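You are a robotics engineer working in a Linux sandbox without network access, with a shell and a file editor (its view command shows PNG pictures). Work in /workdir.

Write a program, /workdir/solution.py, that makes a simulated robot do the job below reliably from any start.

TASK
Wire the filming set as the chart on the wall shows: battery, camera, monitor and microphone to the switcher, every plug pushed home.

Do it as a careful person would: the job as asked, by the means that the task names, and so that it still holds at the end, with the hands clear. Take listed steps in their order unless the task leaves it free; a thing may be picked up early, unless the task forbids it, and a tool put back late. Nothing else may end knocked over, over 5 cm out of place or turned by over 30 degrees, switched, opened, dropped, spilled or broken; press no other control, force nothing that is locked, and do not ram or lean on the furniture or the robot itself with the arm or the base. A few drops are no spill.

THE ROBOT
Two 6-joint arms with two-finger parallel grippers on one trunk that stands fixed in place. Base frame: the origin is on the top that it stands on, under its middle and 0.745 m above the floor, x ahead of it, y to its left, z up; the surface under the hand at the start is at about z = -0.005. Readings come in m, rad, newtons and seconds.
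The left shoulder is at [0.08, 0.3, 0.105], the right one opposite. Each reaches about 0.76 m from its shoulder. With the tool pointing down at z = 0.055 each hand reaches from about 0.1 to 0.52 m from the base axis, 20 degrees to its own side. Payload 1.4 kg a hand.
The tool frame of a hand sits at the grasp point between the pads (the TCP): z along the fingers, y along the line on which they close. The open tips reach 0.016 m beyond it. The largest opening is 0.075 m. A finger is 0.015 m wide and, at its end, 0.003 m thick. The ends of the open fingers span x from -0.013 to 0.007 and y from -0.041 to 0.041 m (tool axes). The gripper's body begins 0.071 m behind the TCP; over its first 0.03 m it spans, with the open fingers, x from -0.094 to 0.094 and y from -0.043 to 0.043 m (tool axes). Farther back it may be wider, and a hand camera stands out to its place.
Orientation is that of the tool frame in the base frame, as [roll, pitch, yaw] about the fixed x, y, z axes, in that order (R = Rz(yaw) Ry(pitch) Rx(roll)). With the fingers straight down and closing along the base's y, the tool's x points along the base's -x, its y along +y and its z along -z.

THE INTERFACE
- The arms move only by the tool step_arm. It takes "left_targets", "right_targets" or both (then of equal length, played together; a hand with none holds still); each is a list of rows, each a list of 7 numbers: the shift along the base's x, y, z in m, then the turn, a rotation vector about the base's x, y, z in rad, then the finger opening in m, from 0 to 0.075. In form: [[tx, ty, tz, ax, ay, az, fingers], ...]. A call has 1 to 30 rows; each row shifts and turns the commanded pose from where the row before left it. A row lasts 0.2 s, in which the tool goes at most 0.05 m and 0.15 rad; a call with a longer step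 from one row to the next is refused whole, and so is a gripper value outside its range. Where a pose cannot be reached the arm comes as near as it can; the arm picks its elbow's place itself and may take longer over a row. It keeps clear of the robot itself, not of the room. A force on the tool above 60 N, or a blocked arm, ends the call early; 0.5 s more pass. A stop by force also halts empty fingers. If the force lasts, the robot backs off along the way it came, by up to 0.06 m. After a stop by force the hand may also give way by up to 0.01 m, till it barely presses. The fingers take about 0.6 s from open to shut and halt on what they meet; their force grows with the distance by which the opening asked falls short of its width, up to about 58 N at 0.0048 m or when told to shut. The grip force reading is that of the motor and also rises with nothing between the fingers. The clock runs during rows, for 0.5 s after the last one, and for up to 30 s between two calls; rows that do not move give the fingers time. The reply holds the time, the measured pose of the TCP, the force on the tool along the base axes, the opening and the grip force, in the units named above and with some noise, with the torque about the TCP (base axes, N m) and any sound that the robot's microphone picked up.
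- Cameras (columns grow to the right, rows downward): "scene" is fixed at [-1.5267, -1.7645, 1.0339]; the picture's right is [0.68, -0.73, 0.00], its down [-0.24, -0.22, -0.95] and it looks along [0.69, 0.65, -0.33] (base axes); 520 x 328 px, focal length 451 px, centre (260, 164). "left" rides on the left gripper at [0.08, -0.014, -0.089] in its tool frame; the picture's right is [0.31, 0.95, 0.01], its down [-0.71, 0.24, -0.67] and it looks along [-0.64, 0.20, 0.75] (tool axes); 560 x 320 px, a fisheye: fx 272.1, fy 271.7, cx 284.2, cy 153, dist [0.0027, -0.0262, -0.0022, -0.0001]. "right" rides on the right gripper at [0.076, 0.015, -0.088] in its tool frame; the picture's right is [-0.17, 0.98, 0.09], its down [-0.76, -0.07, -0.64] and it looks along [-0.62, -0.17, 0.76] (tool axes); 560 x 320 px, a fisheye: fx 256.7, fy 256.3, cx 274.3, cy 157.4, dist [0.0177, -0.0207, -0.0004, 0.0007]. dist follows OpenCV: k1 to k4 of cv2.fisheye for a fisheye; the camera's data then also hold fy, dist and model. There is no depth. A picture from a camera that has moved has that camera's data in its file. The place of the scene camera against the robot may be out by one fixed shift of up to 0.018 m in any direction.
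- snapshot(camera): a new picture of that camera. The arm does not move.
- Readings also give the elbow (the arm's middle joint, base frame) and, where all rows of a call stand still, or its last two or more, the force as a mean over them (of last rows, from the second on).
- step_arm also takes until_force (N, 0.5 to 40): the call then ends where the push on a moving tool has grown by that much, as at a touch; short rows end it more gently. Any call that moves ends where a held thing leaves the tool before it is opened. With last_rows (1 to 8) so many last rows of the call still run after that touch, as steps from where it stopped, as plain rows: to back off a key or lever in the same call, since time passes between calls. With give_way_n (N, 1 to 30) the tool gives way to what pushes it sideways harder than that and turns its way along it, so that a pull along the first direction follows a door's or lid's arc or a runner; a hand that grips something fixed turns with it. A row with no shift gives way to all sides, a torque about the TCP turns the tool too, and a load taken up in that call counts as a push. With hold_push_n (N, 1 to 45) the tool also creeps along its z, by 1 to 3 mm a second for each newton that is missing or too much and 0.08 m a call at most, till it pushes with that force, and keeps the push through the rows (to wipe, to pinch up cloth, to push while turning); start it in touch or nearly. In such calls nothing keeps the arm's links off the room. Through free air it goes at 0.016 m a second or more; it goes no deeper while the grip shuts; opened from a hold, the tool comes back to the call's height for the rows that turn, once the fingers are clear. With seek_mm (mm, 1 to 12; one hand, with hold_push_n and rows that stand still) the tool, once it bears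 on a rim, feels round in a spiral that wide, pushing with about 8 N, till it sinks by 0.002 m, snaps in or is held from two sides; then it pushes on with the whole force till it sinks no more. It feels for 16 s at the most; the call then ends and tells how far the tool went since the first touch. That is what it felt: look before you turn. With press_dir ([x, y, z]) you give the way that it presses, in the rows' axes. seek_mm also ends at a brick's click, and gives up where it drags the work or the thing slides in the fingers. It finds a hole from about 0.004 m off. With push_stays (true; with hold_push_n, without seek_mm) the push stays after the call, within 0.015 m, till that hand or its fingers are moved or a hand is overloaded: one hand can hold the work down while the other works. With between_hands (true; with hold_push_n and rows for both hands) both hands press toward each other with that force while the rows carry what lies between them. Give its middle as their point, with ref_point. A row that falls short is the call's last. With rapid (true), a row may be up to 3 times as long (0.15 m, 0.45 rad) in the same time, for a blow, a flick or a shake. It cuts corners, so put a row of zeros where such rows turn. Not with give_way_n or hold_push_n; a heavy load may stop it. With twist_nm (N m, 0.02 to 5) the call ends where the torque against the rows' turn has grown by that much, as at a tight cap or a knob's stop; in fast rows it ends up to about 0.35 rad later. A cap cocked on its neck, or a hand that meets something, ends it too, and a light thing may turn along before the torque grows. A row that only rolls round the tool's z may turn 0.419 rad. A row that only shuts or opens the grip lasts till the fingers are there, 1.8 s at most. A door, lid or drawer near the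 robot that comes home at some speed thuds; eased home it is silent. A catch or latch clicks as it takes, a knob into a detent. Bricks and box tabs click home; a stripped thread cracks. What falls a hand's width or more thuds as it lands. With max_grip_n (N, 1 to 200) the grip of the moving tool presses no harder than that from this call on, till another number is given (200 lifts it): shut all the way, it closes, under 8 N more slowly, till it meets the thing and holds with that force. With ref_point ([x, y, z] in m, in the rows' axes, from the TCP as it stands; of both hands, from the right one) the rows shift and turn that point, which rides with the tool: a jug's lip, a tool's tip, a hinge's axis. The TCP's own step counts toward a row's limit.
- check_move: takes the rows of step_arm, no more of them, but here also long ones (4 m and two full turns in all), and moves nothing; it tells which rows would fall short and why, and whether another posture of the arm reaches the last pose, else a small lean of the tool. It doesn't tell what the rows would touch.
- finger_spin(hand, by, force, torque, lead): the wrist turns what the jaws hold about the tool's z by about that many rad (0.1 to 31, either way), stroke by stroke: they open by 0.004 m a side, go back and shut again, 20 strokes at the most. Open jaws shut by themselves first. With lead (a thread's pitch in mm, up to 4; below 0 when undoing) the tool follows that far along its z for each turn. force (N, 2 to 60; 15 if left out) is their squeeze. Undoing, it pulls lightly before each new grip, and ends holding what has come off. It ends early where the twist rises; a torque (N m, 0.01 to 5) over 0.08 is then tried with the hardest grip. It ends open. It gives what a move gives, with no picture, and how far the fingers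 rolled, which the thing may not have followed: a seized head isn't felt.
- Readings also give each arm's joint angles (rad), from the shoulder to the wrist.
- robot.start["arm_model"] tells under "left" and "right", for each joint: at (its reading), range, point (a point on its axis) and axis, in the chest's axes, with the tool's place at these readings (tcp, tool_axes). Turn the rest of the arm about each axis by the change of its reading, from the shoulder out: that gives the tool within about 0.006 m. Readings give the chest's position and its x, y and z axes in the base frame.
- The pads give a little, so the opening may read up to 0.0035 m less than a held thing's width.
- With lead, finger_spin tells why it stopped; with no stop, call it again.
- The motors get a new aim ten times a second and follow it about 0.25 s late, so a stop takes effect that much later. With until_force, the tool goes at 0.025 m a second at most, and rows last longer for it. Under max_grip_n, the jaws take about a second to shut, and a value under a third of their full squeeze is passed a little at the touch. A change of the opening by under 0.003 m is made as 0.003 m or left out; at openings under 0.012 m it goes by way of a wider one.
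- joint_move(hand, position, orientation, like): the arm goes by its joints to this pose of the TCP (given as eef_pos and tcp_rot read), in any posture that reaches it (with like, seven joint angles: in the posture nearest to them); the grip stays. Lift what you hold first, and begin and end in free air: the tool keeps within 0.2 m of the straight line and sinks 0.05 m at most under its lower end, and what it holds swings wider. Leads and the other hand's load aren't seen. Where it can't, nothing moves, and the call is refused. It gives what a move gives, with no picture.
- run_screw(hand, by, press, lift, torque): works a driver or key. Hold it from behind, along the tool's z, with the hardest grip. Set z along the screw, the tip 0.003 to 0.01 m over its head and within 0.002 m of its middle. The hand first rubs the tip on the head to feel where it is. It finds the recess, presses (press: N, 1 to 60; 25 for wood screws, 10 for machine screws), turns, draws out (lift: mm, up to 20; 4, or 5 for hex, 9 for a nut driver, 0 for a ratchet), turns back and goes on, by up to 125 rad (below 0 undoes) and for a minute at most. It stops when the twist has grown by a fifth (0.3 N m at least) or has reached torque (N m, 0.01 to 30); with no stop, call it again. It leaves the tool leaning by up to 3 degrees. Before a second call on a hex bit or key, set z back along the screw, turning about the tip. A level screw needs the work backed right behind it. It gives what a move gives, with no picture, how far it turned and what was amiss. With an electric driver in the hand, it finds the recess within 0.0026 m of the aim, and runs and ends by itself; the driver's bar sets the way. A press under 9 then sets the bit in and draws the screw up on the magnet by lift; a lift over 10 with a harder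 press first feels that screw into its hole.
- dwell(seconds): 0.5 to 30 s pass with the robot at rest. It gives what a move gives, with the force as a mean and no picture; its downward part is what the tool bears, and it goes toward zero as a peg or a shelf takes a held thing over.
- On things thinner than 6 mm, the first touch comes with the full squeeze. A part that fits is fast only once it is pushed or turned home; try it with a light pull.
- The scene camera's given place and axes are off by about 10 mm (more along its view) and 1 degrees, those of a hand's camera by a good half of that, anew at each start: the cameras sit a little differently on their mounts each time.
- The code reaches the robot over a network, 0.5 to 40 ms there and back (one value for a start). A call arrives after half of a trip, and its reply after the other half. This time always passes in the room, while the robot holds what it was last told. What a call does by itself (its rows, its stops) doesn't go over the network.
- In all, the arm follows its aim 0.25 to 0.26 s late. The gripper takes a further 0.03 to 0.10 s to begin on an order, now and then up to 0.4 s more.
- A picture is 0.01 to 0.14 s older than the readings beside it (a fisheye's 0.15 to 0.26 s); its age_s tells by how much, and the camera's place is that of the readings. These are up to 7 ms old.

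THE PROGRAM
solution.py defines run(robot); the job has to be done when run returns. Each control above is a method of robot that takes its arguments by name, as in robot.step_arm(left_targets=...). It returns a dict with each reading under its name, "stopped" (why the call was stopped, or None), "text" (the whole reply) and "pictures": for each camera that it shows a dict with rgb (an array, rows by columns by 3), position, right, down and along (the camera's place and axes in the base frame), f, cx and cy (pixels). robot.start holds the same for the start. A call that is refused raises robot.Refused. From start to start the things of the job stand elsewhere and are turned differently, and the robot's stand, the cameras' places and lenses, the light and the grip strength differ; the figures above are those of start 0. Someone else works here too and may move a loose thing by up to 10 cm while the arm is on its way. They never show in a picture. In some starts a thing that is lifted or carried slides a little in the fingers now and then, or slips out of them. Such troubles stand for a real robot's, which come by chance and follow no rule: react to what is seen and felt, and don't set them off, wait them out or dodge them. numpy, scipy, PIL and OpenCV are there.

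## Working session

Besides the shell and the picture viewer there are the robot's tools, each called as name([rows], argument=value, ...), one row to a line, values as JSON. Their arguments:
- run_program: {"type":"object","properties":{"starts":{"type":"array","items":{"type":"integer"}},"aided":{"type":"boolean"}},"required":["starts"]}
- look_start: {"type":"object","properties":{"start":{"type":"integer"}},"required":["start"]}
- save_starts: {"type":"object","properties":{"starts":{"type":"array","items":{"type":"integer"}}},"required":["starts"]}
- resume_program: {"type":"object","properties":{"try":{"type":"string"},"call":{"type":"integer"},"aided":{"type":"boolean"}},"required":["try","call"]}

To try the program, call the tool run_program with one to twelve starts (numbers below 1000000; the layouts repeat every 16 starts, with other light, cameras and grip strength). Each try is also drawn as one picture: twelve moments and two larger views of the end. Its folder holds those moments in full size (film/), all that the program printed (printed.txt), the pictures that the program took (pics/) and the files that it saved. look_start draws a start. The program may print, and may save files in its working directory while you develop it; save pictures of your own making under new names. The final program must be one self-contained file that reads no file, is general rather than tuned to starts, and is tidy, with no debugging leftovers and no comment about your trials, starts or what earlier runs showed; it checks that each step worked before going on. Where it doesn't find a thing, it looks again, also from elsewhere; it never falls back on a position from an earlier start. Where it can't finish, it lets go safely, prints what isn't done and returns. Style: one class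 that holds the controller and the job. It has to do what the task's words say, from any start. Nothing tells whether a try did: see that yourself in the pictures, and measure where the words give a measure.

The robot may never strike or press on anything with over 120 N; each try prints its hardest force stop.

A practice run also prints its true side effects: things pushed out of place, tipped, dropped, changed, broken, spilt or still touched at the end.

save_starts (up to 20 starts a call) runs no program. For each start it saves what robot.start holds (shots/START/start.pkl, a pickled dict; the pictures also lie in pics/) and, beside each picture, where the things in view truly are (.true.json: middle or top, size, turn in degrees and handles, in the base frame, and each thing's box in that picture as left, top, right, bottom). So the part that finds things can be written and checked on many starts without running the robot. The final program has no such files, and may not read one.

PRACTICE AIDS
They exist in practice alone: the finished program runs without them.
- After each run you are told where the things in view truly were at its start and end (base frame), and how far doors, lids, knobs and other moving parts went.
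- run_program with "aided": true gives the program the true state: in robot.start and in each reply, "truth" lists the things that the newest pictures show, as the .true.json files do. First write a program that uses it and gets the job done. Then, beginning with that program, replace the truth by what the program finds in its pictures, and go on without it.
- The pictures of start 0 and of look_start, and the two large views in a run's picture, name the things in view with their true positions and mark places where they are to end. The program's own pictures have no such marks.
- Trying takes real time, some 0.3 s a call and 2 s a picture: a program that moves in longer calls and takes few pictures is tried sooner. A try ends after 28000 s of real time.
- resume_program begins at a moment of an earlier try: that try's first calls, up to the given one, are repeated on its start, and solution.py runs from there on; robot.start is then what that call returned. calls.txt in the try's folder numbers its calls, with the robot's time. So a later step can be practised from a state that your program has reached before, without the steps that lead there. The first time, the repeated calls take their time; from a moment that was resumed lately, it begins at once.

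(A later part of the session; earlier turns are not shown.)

```bash
cd /workdir; cat src/d_leads.py src/d_wall.py
```

```text
    # ---------------------------------------------------------------- finding the leads

    def cover(self, view, eye, solids):
        """The pixels that convex solids cover, each given by points on its surface."""
        mask = np.zeros(view.grey.shape, np.uint8)
        for points in solids:
            points = points[(points - eye[0]) @ eye[1][:, 2] > 0.25 * length(points - eye[0])]
            if len(points):
                cv2.fillConvexPoly(mask, cv2.convexHull(self.project(view, eye, points).round().astype(np.int32)), 1)
        return mask > 0

    @staticmethod
    def skin(centres, radii):
        ways = grid(*[[-1, -0.001, 1]] * 3)
        return (centres[:, None] + radii[:, None, None] * ways / length(ways)[:, None]).reshape(-1, 3)

    @staticmethod
    def lattice(box, count, margin=0.0):
        return box[:3] + grid(*[np.linspace(-1, 1, count)] * 3) * (box[3:6] + margin) @ turn(-UP * box[6])

    def finger_cover(self, view, sides=(1, -1), margin=0.0015):
        finger = self.skin(FINGER_BALLS[:, :3] - TOE + [0, view.opening / 2, 0], FINGER_BALLS[:, 3] + margin)
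        return self.cover(view, self.eye_on_hand(view.hand), [finger * [1, side, 1] for side in sides])

    def paint(self, view):
        """Work out where a view shows the table, and how much each pixel there looks like each lead."""
        if view.paints:
            return view.paints
        eye, solids = self.eye(view), []
        rays = self.rays(view, eye, np.stack(np.meshgrid(*map(np.arange, view.grey.shape[::-1])), -1))
        view.ranges = np.float32((eye[0][2] - self.table - 0.006) / np.maximum(-rays[..., 2], 1e-3))
        view.ground = np.float32(eye[0] + rays * view.ranges[..., None])
        for boxes, lowest in ((self.obstacles(), 0.012), (self.blocks({'battery'} & set(self.gear)), 0)):
            solids += [np.maximum(self.lattice(np.array(box), 5, 0.003), [-1, -1, self.table + lowest]) for box in boxes]
        centres, radii = view.other_arm
        solids += [self.skin(centres[part], radii[part]) for part in np.split(np.arange(len(radii)), [11, 22, 35])]
        bare = ((view.ranges < 0.55) & (rays[..., 2] < -0.3) & (cv2.erode(view.rgb.max(2), np.ones((5, 5))) > 12)
                & ~self.cover(view, eye, solids) & ~self.finger_cover(view))
        view.bare = bare.astype(np.float32)
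        rgb = view.rgb / (np.median(view.rgb[bare], 0) if bare.any() else 128)
        view.tones = {colour: rgb @ np.float32(lead.tint) for colour, lead in LEADS.items()}
        for colour, tone in view.tones.items():
            view.paints[colour] = np.clip(4 * tone / (rgb.max(2) + 0.15) - 0.8, 0, 1) * bare
        light = usual = rgb.min(2)
        filled = np.where(bare, np.maximum(light, 0.85), cv2.dilate(light * bare, np.ones((9, 9))))
        for size in (91, 61, 41, 27, 19):
            wide = cv2.morphologyEx(filled, cv2.MORPH_OPEN, np.ones((size, size)))
            usual = np.where(size > np.minimum(0.028 * view.focal[0] / view.ranges, 90), wide, usual)
        usual = np.maximum(1.06 * usual, cv2.medianBlur(np.uint8(np.where(bare, 100 * light.clip(0.85, 2.5), 100)), 61) / np.float32(100))
        step = np.maximum(cv2.dilate(light, np.ones((5, 5))) / usual - 1, 0.28)
        coloured = cv2.dilate(sum(view.paints.values()) - view.paints['white'], np.ones((3, 3)))
        view.tones['white'] = 1.5 * np.where(coloured > 0.3, 1.1 * usual, light)
        view.paints['white'] = np.clip(2 * (light / usual - 1) / step - 0.5, 0, 1) * bare
        view.covered = np.maximum(1 - view.bare, sum(view.paints.values()))
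        return view.paints

    def other_leads(self, view, colour):
        """How much each pixel looks like any lead but this one. Wired ones count less, as they may hang high above it."""
        if colour not in view.others:
            own = self.paint(view)[colour]
            beside = 1 - cv2.morphologyEx(own, cv2.MORPH_CLOSE, np.ones((9, 9)))
            others = sum(paint * (0.35 if self.loose_ends(other) == 0 else 1) for other, paint in view.paints.items() if other != colour)
            view.others[colour] = cv2.blur(others * beside, (3, 3))
        return view.others[colour]

    def plug_shape(self, colour):
        """Points on the edges of a plug's body: x towards its tip, y to the left, z up."""
        half = np.array(LEADS[colour].half)
        if LEADS[colour].kind == 'video':
            signs, ways = grid(*[[-1, 1]] * 3), grid(*[[0, 1]] * 3)[1:]
            points = signs[:, None] * (half - 1.8 + 1.8 * ways / length(ways)[:, None])
        else:
            points = half * np.array([np.c_[np.full(24, end), circle(24)] for end in (-1, 1)])
        return points.reshape(-1, 3) * self.scale / 1000

    def outline(self, view, eye, points, count):
        """Pixels along the outlines of sets of points, with their outward normals and the length each stands for."""
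        pixels = self.project(view, eye, points)
        corners = np.take_along_axis(pixels, np.argmax(pixels @ circle(24).T, -2)[..., None], -2)[..., None, :]
        sides = np.roll(corners, -1, -3) - corners
        spans = length(sides) + 1e-9
        return corners + sides * (np.arange(count)[:, None] + 0.5) / count, sides[..., ::-1] * [1, -1] / spans[..., None], spans / count

    def lying(self, view, colour, poses):
        """Middles and edge points of plugs that show over a spot (x, y) with some yaw, rise, roll and gap to the table."""
        points = self.plug_shape(colour) @ np.swapaxes(heading(*poses[:, 2:4].T) @ heading(0, 0, poses[:, 4]), 1, 2)
        eye, heights = self.eye(view)[0], self.table + np.abs(poses[:, 5:]) - points[..., 2:].min(1)
        sights = np.c_[poses[:, :2], np.full(len(poses), self.table + 0.0065)] - eye
        middles = (eye + sights * (heights - eye[2]) / sights[:, 2:])[:, None]
        return middles, middles + points

    def plug_score(self, view, colour, poses):
        """How well the outlines of plugs in these poses fit a view, up to 1."""
        eye, paint, tone = self.eye(view), self.paint(view)[colour], view.tones[colour]
        middles, points = self.lying(view, colour, poses)
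        pixels, normals, spans = self.outline(view, eye, points, 4)
        normals *= max(1.2, 0.0008 * view.focal[0] / length(middles[0, 0] - eye[0]))
        step = self.sample(tone, pixels - normals) - self.sample(tone, pixels + normals)
        inward = self.project(view, eye, middles + 0.003 * UP)[:, None] - pixels
        filled = self.sample(paint, pixels + inward * (0.55 if colour == 'white' else 0.3))
        scores = np.average(np.mean(step / np.hypot(step, 0.15) - 0.5 * (1 - filled), 2), 1, spans[..., 0])
        return scores - np.abs(poses[:, 3:]) @ [0.05, 0.02, 2]

    def ridge(self, view, colour, points, yaws):
        """How clearly a cord shows behind these points, running along these yaws, and how far it would be hidden there."""
        eye, paints = self.eye(view), self.paint(view)
        line = points * [1, 1, 0] + (self.table + 0.004) * UP - np.linspace(0.006, 0.018, 5)[:, None, None] * ahead(yaws)
        flank = np.cross(line - eye[0], ahead(yaws))
        flank *= 0.007 / length(flank)[..., None]
        middle, *flanks = (self.sample(paints[colour], self.project(view, eye, line + side * flank)) for side in (0, 1, -1))
        hidden = self.sample(view.covered, self.project(view, eye, line)) - middle
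        return (middle - np.maximum(*flanks)).mean(0), hidden.mean(0)

    def trace(self, views, colour, place):
        """Follow the cord from a plug for as long as it shows: x, y, the yaw back to the plug, and the way from it."""
        point, yaw = np.r_[place[:2], 0] - 0.02 * ahead(place[2]), place[2]
        cord, bends, blind = [], np.radians(np.arange(-88, 89, 4)), 0
        for behind in np.arange(0.03, 0.415, 0.01):
            seen, hidden = np.max([self.ridge(view, colour, point, yaw + bends) for view in views], 0)
            best = np.argmax(np.convolve(seen, [0.1, 0.25, 0.3, 0.25, 0.1], 'same') - 0.2 * np.abs(bends) - 0.3 * (np.abs(bends) > 0.7))
            blind = 0 if seen[best] > 0.45 else blind + 1
            if seen[best] + hidden[best] < 0.3 or blind > 3:
                break
            yaw += bends[best]
            point = point - 0.01 * ahead(yaw)
            cord += [[*point[:2], yaw, behind]] * (not blind)
        return np.reshape(cord, (-1, 4))

    def buried(self, views, plug, others):
        """Whether the lead of one of these other plugs lies across a plug's cord, and so breaks its colour."""
        way = np.vstack([plug.place, plug.cord])
        line = np.stack([np.interp(np.arange(0.03, max(way[-1, 3], 0.04), 0.001), way[:, 3], column) for column in way.T[:3]], -1)
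        middles = line * [1, 1, 0] + (self.table + 0.004) * UP
        points, clearness, breaks = middles[:, None] + np.linspace(-0.007, 0.007, 15)[:, None] * ahead(line[:, 2:] + np.pi / 2), [], []
        for view in views:
            paints, pixels = self.paint(view), self.project(view, self.eye(view), points)
            widths = self.sample(paints[plug.colour], pixels).sum(1)
            crossed = np.max([self.sample(paints[other.colour], pixels) for other in others], (0, 2)) > 0.5
            breaks.append(crossed & (widths < 0.25 * grey_closing(widths, 31) - 0.2))
            clearness.append(grey_erosion(self.sample(view.bare, pixels).min(1), 21) / length(middles - self.eye(view)[0]))
        near = self.apart(middles, np.vstack([part for other in others for part in (other.place, other.cord)])) < 0.015
        return np.any(np.array(breaks)[np.argmax(clearness, 0), np.arange(len(line))] & near & (np.max(clearness, 0) > 1))

    @staticmethod
    def apart(points, others):
        """How far each point is from the nearest of the others, seen from above."""
        return length(points[..., None, :2] - others[:, :2]).min(-1, initial=1)

    def usual_loop(self, link):
        """The line along which a lead usually hangs between two sockets."""
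        (first, second), share = (self.socket(*socket) for socket in link), np.linspace(0, 1, 81)[:, None]
        bulge = -3 * share * (1 - share) * (np.c_[1 - share, share] @ ahead(np.array([self.gear[name][3] for name, _ in link])))
        lines = first + (second - first) * share ** 2 * (3 - 2 * share) + np.multiply.outer(np.arange(0.02, 0.31, 0.004), bulge)
        ways = np.cumsum(length(np.diff(lines, axis=1, prepend=lines[:, :1])), 1)
        best = np.argmin(np.abs(ways[:, -1] - LEAD_LENGTH))
        heights = self.table + 0.004 + (SOCKET_HEIGHT - 0.004) * np.exp(-(3.5 * np.minimum(share, 1 - share)) ** 3)
        return np.hstack([np.interp(share * ways[best, -1], ways[best], column) for column in lines[best].T[:2]] + [heights])

    def find_loop(self, views, colour):
        """The line along which a wired lead hangs; of one that is plugged in at one end, the part that stands out."""
        link = [socket for socket in self.seated if self.seated[socket] == colour]
        usual = self.usual_loop((link[0], link[-1]))
        if len(link) == 1:
            return usual[:14]
        angles, orders = np.linspace(0, np.pi, len(usual))[:, None], np.arange(1, 9)
        waves = np.clip(2.5 * np.sin(angles) - 0.5, 0, 1) * np.sin(angles * orders)
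        spread = np.outer(orders ** -0.8, [0.04, 0.04, 0.012]).ravel()
        gaps = [cv2.distanceTransform(np.uint8(self.paint(view)[colour] < 0.5), cv2.DIST_L2, 5).clip(0, 60) for view in views]
        sights = [(view, self.eye(view), (1 - np.log1p(gap / 2)) * view.bare) for view, gap in zip(views, gaps)]

        def score(changes):
            lines = usual + waves @ changes.reshape(len(changes), -1, 3)
            seen = sum(self.sample(match, self.project(view, eye, lines[:, ::2])).mean(1) for view, eye, match in sights)
            stretch = length(np.diff(lines, axis=1)) * (len(usual) - 1) / LEAD_LENGTH - 1
            return (seen / np.sqrt(len(views)) - 2 * np.mean(stretch ** 2, 1) - 0.01 * length(changes / spread) ** 2
                    - 100 * np.maximum(self.table - lines[..., 2], 0).mean(1))

        return usual + waves @ climb(score, 0 * spread, spread, rounds=100, count=150)[1].reshape(-1, 3)

    def find_loops(self, views):
        self.loops = np.vstack([self.loops[:0], *(self.find_loop(views, colour) for colour in set(self.seated.values()))])

    def find_end(self, views, colour):
        """A stand-in for a plug that doesn't show: the end of its cord, away from its socket. A list of one or none."""
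        anchor, ends = self.anchor(colour), []
        for view in views:
            points = np.repeat(view.ground[self.paint(view)[colour] > 0.8][::15][:2500], 12, 0)
            yaws = np.arange(len(points)) * np.pi / 12
            for seed in np.argsort(-self.ridge(view, colour, points, yaws)[0])[:1] if len(points) else []:
                for yaw in yaws[seed] + [0, np.pi]:
                    for x, y, back, _ in self.trace(views, colour, np.r_[points[seed, :2], yaw])[-1:]:
                        place = np.r_[[x, y] - 0.02 * ahead(back)[:2], back + np.pi, 0]
                        cord = self.trace(views, colour, place)
                        score = 0.01 * min(len(cord), 15) + (length(place[:2] - anchor[0][:2]) if anchor else 0)
                        ends += [Record(colour=colour, place=place, score=score, cord=cord, rolled=False, seen=False)] * (len(cord) > 9)
        return self.distinct(ends)[:1]

    def find_spots(self, view, colour, spot):
        """Where a close view shows the cord at, before and behind a spot that was seen from afar."""
        aside, twist = grid(np.arange(-0.04, 0.0405, 0.0005), np.radians(np.arange(-40, 41, 4))).T
        yaws, spots = spot[2] + twist, []
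        for along in np.arange(max(-0.02, 0.04 - spot[3]), 0.025, 0.01):
            points = np.r_[spot[:2], 0] - along * ahead(spot[2]) + np.outer(aside, ahead(spot[2] + np.pi / 2))
            seen = np.mean([self.ridge(view, colour, points + lead * ahead(yaws), yaws)[0] for lead in (0.006, 0.018)], 0)
            best = np.argmax(cv2.blur(seen.reshape(-1, 21), (5, 9)).ravel() - 5 * np.abs(aside))
            spots += [[*points[best, :2], yaws[best], spot[3] + along]] * int(seen[best] > 0.6)
        return np.reshape(spots, (-1, 4))

    def find_plugs(self, view, colour):
        """The plugs of this colour that lie on the table in a view, the clearest first."""
        paint, plugs = self.paint(view)[colour], []
        depth = cv2.distanceTransform((paint > 0.5).astype(np.uint8), cv2.DIST_L2, 5) * view.ranges / view.focal[0]
        for _ in range(25):
            pixel = np.unravel_index(np.argmax(depth), depth.shape)
            if depth[pixel] < (0.003 if colour == 'white' else 0.004):
                break
            depth[length(view.ground - view.ground[pixel]) < 0.02] = 0
            fits = partial(self.plug_score, view, colour)
            score, pose = climb(fits, np.r_[view.ground[pixel][:2], 0, 0, 0, 0], FLAT_SPREAD, count=120)
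            if (0.55 if colour == 'white' else 0.2) < score < 0.9:
                better, other = climb(fits, pose, ASKEW_SPREAD, rounds=16)
                score, pose = (better - 0.03, other) if better - 0.03 > score else (score, pose)
            middle, yaws = self.lying(view, colour, pose[None])[0][0, 0], pose[2] + [0, np.pi]
            necks = middle - np.multiply.outer(np.outer([1, -1], np.linspace(0.017, 0.025, 5)), heading(*pose[2:4])[:, 0])
            necks = self.sample(paint, self.project(view, self.eye(view), necks)).mean(1)
            cords = [self.trace([view], colour, np.r_[pose[:2], yaw]) for yaw in yaws]
            rear = np.argmax([min(len(cord), 6) for cord in cords] + necks * (1 if colour == 'white' else 10))
            if score > 0.6 and (len(cords[rear]) >= 2 or colour != 'white' and necks[rear] > 0.6):
                score += 0.01 * min(len(cords[rear]), 6) - 0.6 * max(view.ranges[pixel] - 0.3, 0)
                plugs.append(Record(colour=colour, place=np.r_[middle[:2], yaws[rear], 0], score=score, cord=cords[rear],
                                    rolled=LEADS[colour].kind == 'video' and abs(pose[4]) > 0.4, seen=True))
        return self.distinct(plugs)

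    @staticmethod
    def distinct(plugs):
        kept = []
        for plug in sorted(plugs, key=lambda plug: -plug.score):
            if all(length(plug.place[:2] - other.place[:2]) > 0.025 for other in kept):
                kept.append(plug)
        return kept

    # ---------------------------------------------------------------- reading the chart

    def lettering(self, texts, left, top, right, bottom):
        """The fine detail of dark texts within these bounds (mm), at 2 mm to a pixel."""
        sheet = np.zeros(((bottom - top) * DOTS // 4, (right - left) * DOTS // 4), np.float32)
        for text, x, y, size in texts:
            self.draw_text(sheet, text, (x - left) / 4, (y - top) / 4, size / 4, -100)
        return self.detail(cv2.GaussianBlur(cv2.resize(sheet, None, fx=2 / DOTS, fy=2 / DOTS, interpolation=cv2.INTER_AREA), (0, 0), 0.8))

    def read_chart(self, views):
        """Find the chart, and the batten by it. Returns the switcher's socket for each name that could be read."""
        eyes, switcher = [self.eye(view) for view in views], self.gear['switcher']
        gear = [self.lattice(np.array(box), 5, 0.004) for box in self.blocks(self.gear)]
        prints = [self.detail(view.grey) * (~self.finger_cover(view, margin=0.004) & ~self.cover(view, eye, gear))
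                  for view, eye in zip(views, eyes)]

        def wall(place, wider, higher):
            xs, ys = np.arange(-303 - wider, 88 + wider, 2), np.arange(-95 - higher, 192 + higher, 2)
            points = self.on_face(place, *np.meshgrid(xs, ys), 1)
            return sum(self.sample(image, self.project(view, eye, points)) for view, eye, image in zip(views, eyes, prints))

        def match(place, back, yaw, wider, higher):
            place = place + np.r_[back * ahead(place[3]), yaw]
            _, score, _, (i, j) = cv2.minMaxLoc(cv2.matchTemplate(wall(place, wider, higher), model, cv2.TM_CCORR))
            return score, *self.on_face(place, 2 * i - wider, 2 * j - higher, 1), place[3]

        place, model = np.r_[self.on_face(switcher, 80, -220), switcher[3]], self.lettering(CHART_HEADINGS + CHART_LABELS, *CHART)
        place = np.array(max(match(place, *trial, 160, 40) for trial in grid(np.arange(0.22, 0.43, 0.02), [-0.12, 0, 0.12]))[1:])
        for step in 0.8 ** np.arange(9):
            place = np.array(max(match(place, *trial, 10, 10) for trial in step * grid([-0.012, 0, 0.012], [-0.06, 0, 0.06]))[1:])
            column, names, chart = wall(place, 0, 0)[:, :88], [], {}
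            for name, size in CHART_NAMES.items():
                word = self.lettering([(name.upper(), 0, 0, size)], -72, -12, 72, 12)
                scores = cv2.matchTemplate(column, word, cv2.TM_CCOEFF_NORMED)
                rows = sorted((scores[int(y / 2) + 39:int(y / 2) + 46].max(), label, y) for label, _, y, _ in CHART_LABELS)
                if rows[-1][0] > max(0.5, rows[-2][0] + 0.08):
                    chart[name] = rows[-1][1]
                    names.append((name.upper(), -217, rows[-1][2], size))
            model = self.lettering(CHART_HEADINGS + CHART_LABELS + names, *CHART)
        self.batten = np.r_[place[:3] + heading(place[3]) @ BATTEN, place[3]]
        return chart
```

```bash
cd /workdir; cat src/e_pick.py
```

```text
    # ---------------------------------------------------------------- picking plugs up

    @staticmethod
    def mirrored(hand, x, y, z, yaw, tilt):
        return np.array([x, y * SIDE[hand], z]), attitude(np.radians(yaw * SIDE[hand]), np.radians(tilt))

    def parked(self, hand):
        return length(self.pose(hand)[0] - self.mirrored(hand, *PARKED)[0]) < 0.03

    def park(self, hand):
        if not self.parked(hand):
            self.travel(hand, *self.mirrored(hand, *PARKED))

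    def look_at(self, hand, toe, frame):
        """The view from a pose, or None where the hand doesn't get there."""
        self.park(OTHER[hand])
        self.grip[hand] = WIDE
        return self.look(hand) if self.travel(hand, toe, frame, still=2) else None

    def look_from(self, hand, pose):
        return self.look_at(hand, *self.mirrored(hand, *pose)) or self.look(hand)

    def search(self, colours, thorough):
        """Look over the table, from more and more places, for the loose plugs of these colours. Also returns the views."""
        found, plugs, views = {colour: [] for colour in colours}, {}, []
        wanted = {colour: self.loose_ends(colour) for colour in colours}
        first, second = sorted(SIDE, key=self.parked)
        for hand, pose in (*product([first], LOOKOUTS[:3]), *product([second], LOOKOUTS), *product([first], LOOKOUTS[3:])):
            views.append(self.look_from(hand, pose))
            self.astray -= self.watch(views[-1])
            for colour in colours:
                found[colour] = self.distinct(found[colour] + self.find_plugs(views[-1], colour))
                for plug in found[colour]:
                    plug.cord = self.trace(views, colour, plug.place)
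                # Glints on other things pass for white plugs, but have no cord.
                plugs[colour] = [plug for plug in found[colour]
                                 if plug.score > 0.65 and (colour != 'white' or len(plug.cord) > 7)][:wanted[colour]]
            clear = all(sum(plug.score > 0.85 for plug in plugs[colour]) == wanted[colour] for colour in colours)
            traced = all(sum(len(plug.cord) for plug in plugs[colour]) > 18 * wanted[colour] for colour in colours)
            if clear and not thorough and (traced or len(views) > 3):
                break
        return {colour: plugs[colour] or self.find_end(views, colour) for colour in colours}, views

    def clutter(self, views, colour, spots, opening):
        """How much of other leads lies where the fingers would close at these spots (x, y, yaw), from 0 to 1."""
        sweep = grid(np.linspace(-0.009, 0.012, 7), np.linspace(-1, 1, 17) * (opening / 2 + 0.004), [0.003, 0.008])
        points = np.c_[spots[:, :2], np.full(len(spots), self.table)][:, None] + sweep @ turn(-spots[:, 2:] * UP)
        covered, seen = 0, 1.0
        for view in views:
            pixels, weights = self.project(view, self.eye(view), points), length(points - self.eye(view)[0]) ** -3
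            covered = covered + weights * self.sample(self.other_leads(view, colour), pixels)
            seen = seen + weights * self.sample(view.bare, pixels).clip(0)
        return np.sort(covered / seen)[:, -8:].mean(1).clip(0, 1)

    def cord_gap(self, toes, frames, opening):
        """How far the wired cords stay from the fingers in these poses, and from between them."""
        x, y, z = np.moveaxis((self.loops - toes[..., None, :]) @ frames, -1, 0)
        return np.max([x, z, 0.6 * z - 0.8 * (x - FINGERTIP[3, 0]), np.abs(y) - opening / 2 - 0.002 + 0.18 * z], 0).min(-1, initial=1)

    def space(self, hand, toes, frames, opening):
        return np.minimum(self.room(hand, toes, frames, opening), self.cord_gap(toes, frames, opening))

    def ways_out(self, grasp):
        """The low steps, shortest first, after which a grasped plug can be lifted without hooking a wired cord."""
        colour, (x, y, yaw, behind) = grasp.plug.colour, grasp.spot
        tip = grasp.plug.place[:2] + ahead(grasp.plug.place[2])[:2] * (LEADS[colour].half[0] + LEADS[colour].tip) / 1000
        stub = np.linspace([x, y, 0], [*tip, 0], 12)
        if behind > 0.125 or self.apart(stub, self.loops).min() > 0.012:
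            return np.zeros((1, 3))
        steps = -np.multiply.outer(np.arange(0.01, 0.165, 0.01), ahead(yaw + np.array([0, 0.3, -0.3, 0.6, -0.6, 0.9, -0.9])))
        toes = grasp.toe + steps + 0.005 * UP
        good = np.minimum.accumulate(self.space(grasp.hand, toes, grasp.frame, grasp.width)) > 0.001
        if tether := self.tether(colour, behind):
            good &= length(toes - tether[0]) < max(tether[1], length(grasp.toe - tether[0]))
        return steps[good & (self.apart(stub + steps[:, :, None], self.loops).min(-1) > 0.018)]

    def width(self, colour):
        return 2 * LEADS[colour].half[1] * self.scale / 1000

    def grasps(self, views, plug, hand, ways, spots, margin=0.005):
        """The grasps that a hand can make in these ways (turn, tilt) at these spots on a plug or its cord; the best first."""
        found = []
        for spot in spots:
            yaws, tilts, on_cord = spot[2] + ways[:, 0], ways[:, 1], bool(spot[3])
            toes = np.r_[spot[:2], self.table] - 0.003 * ahead(spot[2]) + (GRIP_POINT[0] + 0.003) * ahead(yaws)
            frames, width = attitude(yaws, tilts), 0.005 if on_cord else self.width(plug.colour)
            hovers = toes + 0.055 * UP - 0.03 * tilts[:, None] * ahead(yaws), attitude(yaws, 0.6 * tilts)
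            for slack in (0.018, 0.009):
                opening = width + slack
                room = np.minimum(self.room(hand, toes, frames, opening), self.room(hand, *hovers, opening))
                if room.max() > margin:
                    clutter = np.maximum(self.clutter(views, plug.colour, np.c_[toes[:, :2], yaws], opening),
                                         np.clip(0.8 - 100 * self.cord_gap(toes, frames, opening), 0, 1.2))
                    costs = (20 * np.maximum(clutter - 0.25, 0) + 0.004 / np.maximum(room, 1e-4) + 0.004 / slack
                             + 0.05 * np.abs(np.sin(ways[:, 0])) / slack + on_cord + 10 * spot[3])
                    found += [Record(plug=plug, hand=hand, way=ways[i], toe=toes[i], frame=frames[i], opening=opening, width=width,
                                     hover=(hovers[0][i], hovers[1][i]), on_cord=on_cord, spot=spot, clutter=clutter[i], cost=costs[i])
                              for i in np.flatnonzero(room > margin)]
        return sorted(found, key=lambda grasp: grasp.cost)

    def hover(self, grasp, views):
        """Look at a planned grasp from close by, and follow the lead if it has moved. Returns the grasp to make, or None."""
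        hand, plug, ways = grasp.hand, grasp.plug, grasp.way + grid([0, -0.15, 0.15, -0.3, 0.3], [0])
        for _ in range(3):
            self.grip[hand] = grasp.opening
            if not self.travel(hand, *grasp.hover, still=2):
                return None
            view = self.look(hand)
            self.close_views = self.close_views[-2:] + [view]
            self.find_loops(views + [view])
            if grasp.on_cord:
                spots = self.find_spots(view, plug.colour, grasp.spot)
            else:
                plug = min(self.find_plugs(view, plug.colour), key=lambda other: length((other.place - grasp.spot)[:2]), default=None)
                spots = [plug.place] if plug and length((plug.place - grasp.spot)[:2]) < 0.12 else []
            options = [option for option in self.grasps([view], plug, hand, ways, spots, 0.001)
                       if option.clutter < max(0.5, 1.5 * grasp.clutter)]
            if not options:
                return None
            planned, grasp = grasp, min(options, key=lambda option: option.cost + 20 * length(option.toe - grasp.toe))
            if length(grasp.toe - planned.toe) < 0.015 and length(turn_between(grasp.frame, planned.frame)) < 0.3:
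                break
        return grasp

    def touch_down(self, hand, toe, frame):
        """Lower the fingers on to the table, and tell whether they got that far."""
        for force in (4, 7):
            if self.pose(hand)[0][2] > toe[2] + 0.004:
                self.shift(hand, toe - 0.012 * UP, frame, step=0.003, until_force=force)
        return self.pose(hand)[0][2] < toe[2] + 0.009

    def take(self, grasp, views):
        """Grip a plug or its cord and lift it. Returns the grasp that was made, or None."""
        hand, colour = grasp.hand, grasp.plug.colour
        self.park(OTHER[hand])
        if not (grasp := self.hover(grasp, views)):
            return None
        self.close_views = []
        toe, frame = self.pose(hand)
        sight, self.grip[hand] = grasp.toe - toe - frame @ self.eye_on_hand(hand)[0], grasp.opening
        if not (self.settle(hand, grasp.toe + 0.018 * UP, grasp.frame, 0.001, 3) and self.touch_down(hand, grasp.toe, grasp.frame)):
            return self.let_go(hand)
        higher = min(self.pose(hand)[0][2] - self.table, 0.005)  # then the plug lies nearer along the line of sight
        self.shift(hand, grasp.toe + sight * higher / sight[2] + 0.0015 * UP, grasp.frame, still=1)
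        least, most = (0.0004, 0.016) if grasp.on_cord else (0.009, grasp.width + 0.0015 + 0.003 * grasp.plug.rolled)
        if not least < self.fingers(hand, 0) < most:
            return self.let_go(hand)
        toe, frame = self.pose(hand)
        self.held = Record(colour=colour, width=grasp.width, tilt=grasp.way[1], roll=0.0, seat=np.zeros(6),
                           tether=self.tether(colour, grasp.spot[3]))
        for step in self.ways_out(grasp)[:1]:
            if step.any() and self.shift(hand, toe + 0.005 * UP, frame) and self.shift(hand, toe + step + 0.007 * UP, frame):
                toe = toe + step
        self.shift(hand, toe + 0.06 * UP, frame)
        return grasp if self.holds(hand) else self.let_go(hand)

    def holds(self, hand):
        return self.grip[hand] == 0 and self.reading[hand + '_opening'] > 0.0004

    def holds_square(self, hand, tolerance=0.0013):
        grip = LEADS[self.held.colour].grip * self.scale / 1000
        return self.holds(hand) and abs(self.reading[hand + '_opening'] - grip - 0.0003) < tolerance

    def let_go(self, hand, up=UP):
        """Open the fingers a little and lift them off what they held."""
        self.fingers(hand, min(WIDE, max(self.grip[hand], self.reading[hand + '_opening'] + 0.012)))
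        toe, frame = self.pose(hand)
        self.shift(hand, toe + 0.03 * up - 0.02 * frame[:, 2], frame, step=0.012)

    def loose_ends(self, colour):
        return 2 - list(self.seated.values()).count(colour)

    def anchor(self, colour):
        """Where a lead is plugged in already: the socket and the yaw of its plug; or None."""
        return next(((self.socket(*socket), self.gear[socket[0]][3])
                     for socket, seated in self.seated.items() if seated == colour), None)

    def tether(self, colour, behind=0.0):
        """The ball within which a lead that is held so far behind its plug doesn't pull at its other end."""
        anchor = self.anchor(colour)
        return anchor and (anchor[0] - 0.06 * ahead(anchor[1]), CORD_REACH - behind)

    def lay_down(self, hand, goals):
        """Take what the hand holds to the first of these goals that it can reach, so that its cord trails, and let it go."""
        for toe, frame, way in 2 * goals:
            run = np.clip((toe - self.pose(hand)[0]) @ way, 0, 0.06) * way
            free = self.space(hand, np.linspace(toe, toe + 0.015 * UP - run, 4), frame, self.held.width).min() > 0.005
            start = toe + 0.03 * UP - free * run
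            start[2] += 0.025 * (self.apart(start, self.loops[self.loops[:, 2] > self.table + 0.015]) < 0.08)
            if not self.holds(hand) or self.travel(hand, start, frame, 0.03, self.held.tether):
                break
        else:
            toe, frame = self.pose(hand)
            toes = np.r_[toe[:2], self.table] - np.outer([0, 0.03, 0.06], ahead(self.batten[3]))
            toe = toes[np.argmax(np.minimum(self.room(hand, toes, frame, 0.04), 0.02))]
        if self.holds(hand):
            if not self.shift(hand, toe + 0.012 * UP, frame, until_force=8):
                toe = np.r_[self.pose(hand)[0][:2], toe[2]]
            self.shift(hand, toe + 0.003 * UP, frame)
        self.let_go(hand)

    def resting_places(self, views, plug, socket, taut):
        """Where a plug could lie (x, y, yaw) to be picked up for a socket, and what each costs."""
        x, y, twist = grid(np.arange(0.17, 0.43, 0.03), np.arange(-0.46, 0.461, 0.02), [-0.5, 0, 0.5]).T
        points, anchor = np.c_[x, y, np.full(len(x), self.table)], self.anchor(plug.colour)
        # A cord that is pushed together keeps its kinks, so every place leaves it as far drawn out.
        if anchor:
            pull = points - anchor[0] + 0.12 * ahead(anchor[1])
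            stake = self.tether(plug.colour)[0][:2]
            spans, now = length(points[:, :2] - stake), min(length(plug.place[:2] - stake) + taut, CORD_REACH + 0.015 * taut)
            costs = np.where(spans < CORD_REACH, np.maximum(40 * (now - 0.025 - spans), 10 * (spans - now)).clip(0), np.inf)
        else:
            tail = plug.cord[:15][-1, :2] if len(plug.cord) else plug.place[:2]
            pull = points - np.r_[tail, self.table]
            shortening = min(length(plug.place[:2] - plug.far_end), 0.4) - 0.025 - length(points[:, :2] - plug.far_end)
            costs = np.maximum(15 * (0.2 - length(pull)), 40 * shortening).clip(0) + 2 * length(points[:, :2] - plug.place[:2])
        places = np.c_[x, y, bearing(pull) + twist]
        good = ((costs < 5) & (plug.side * np.sin(places[:, 2] - twist) > 0.25)
                & (np.abs((points - self.batten[:3]) @ ahead(self.batten[3] + np.pi / 2)) < BATTEN_HALF - 0.02))
        places, points, twist, costs, room = places[good], points[good], twist[good], costs[good], np.zeros(good.sum())
        if not good.any():
            return places, costs
        for hand, _, tilt in self.hands_for(socket, plug.colour):
            room = np.maximum(room, np.min([self.room(hand, points, attitude(places[:, 2] + stray, tilt), 0.04)
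                                            for stray in (-0.35, 0.35, -twist)], 0))
        costs += np.where(room > 0.01, 0.03 / np.maximum(room, 0.01), np.inf) + np.abs(twist) + 1
        costs += 4 * self.clutter(views, plug.colour, places, 0.06)
        costs += 80 * np.maximum(0.055 - self.apart(points - 0.02 * ahead(places[:, 2]), self.loops), 0)
        costs -= np.max([self.sample(view.bare, self.project(view, self.eye(view), points)) for view in views], 0)
        return places[np.isfinite(costs)], costs[np.isfinite(costs)]

    def coils(self, grasp, toes, yaws):
        """Whether the wrist would wind a loop into the cord by taking a grasp to these places and yaws of the plug."""
        bearings = [bearing(toe - self.foot(grasp.hand, None)) - grasp.way[0] for toe in (grasp.toe, toes)]
        turned = nearest(yaws, bearings[1]) - nearest(grasp.spot[2], bearings[0])
        lie = grasp.plug.side * np.pi / 2
        return np.abs(nearest(grasp.spot[2], lie) + turned - lie) > np.pi

    def destination(self, grasp, places, costs, roll=0.0):
        """The best of these resting places for a grasp: its cost, and a list of no or one goal for the hand."""
        if len(places) and grasp.plug.seen and grasp.spot[3] < 0.105:
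            ways = ahead(places[:, 2])
            toes = np.c_[places[:, :2], np.full(len(places), self.table + 0.012 * abs(roll))] - grasp.spot[3] * ways
            frames = turn(roll * ways) @ attitude(places[:, 2] + grasp.way[0], grasp.way[1])
            good = (self.space(grasp.hand, toes, frames, 0.04) > 0.01) & ~self.coils(grasp, toes, places[:, 2])
            best = np.argmin(np.where(good, costs, np.inf))
            if good[best]:
                return costs[best], [(toes[best], frames[best], ways[best])]
        return np.inf, []

    def haul(self, grasp):
        """A goal for a grasp that drags its plug towards the open lane or out from under other cords; as for destination."""
        steps = np.multiply.outer([0.06, 0.1, 0.15, 0.2], ahead(np.arange(16) * np.pi / 8)).reshape(-1, 3)
        toes, off, behind = grasp.toe + steps, LANE - grasp.plug.place[0], grasp.spot[3]
        good = self.space(grasp.hand, toes, grasp.frame, 0.04) > 0.012
        if tether := self.tether(grasp.plug.colour, behind):
            good &= length(toes - tether[0]) < max(tether[1] * grasp.plug.seen, length(grasp.toe - tether[0]))
        pulls = grasp.spot[:2] + steps[:, :2] - grasp.plug.place[:2]
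        drags = pulls * np.maximum(1 - behind / length(pulls), 0)[:, None]
        wanted = max(off, 0.1) if off > 0.03 else min(off, -0.09)
        costs = np.where(good, np.abs(drags - [wanted, 0]) @ [20, 3], np.inf) + max(0, 4 - 40 * abs(off)) - 8 * behind
        costs += 60 * np.maximum(0.05 - self.apart(grasp.plug.place[:2] + drags, self.loops), 0)
        best = np.argmin(costs)
        return costs[best], [(toes[best], grasp.frame, steps[best] / length(steps[best]))] * int(good[best])
```

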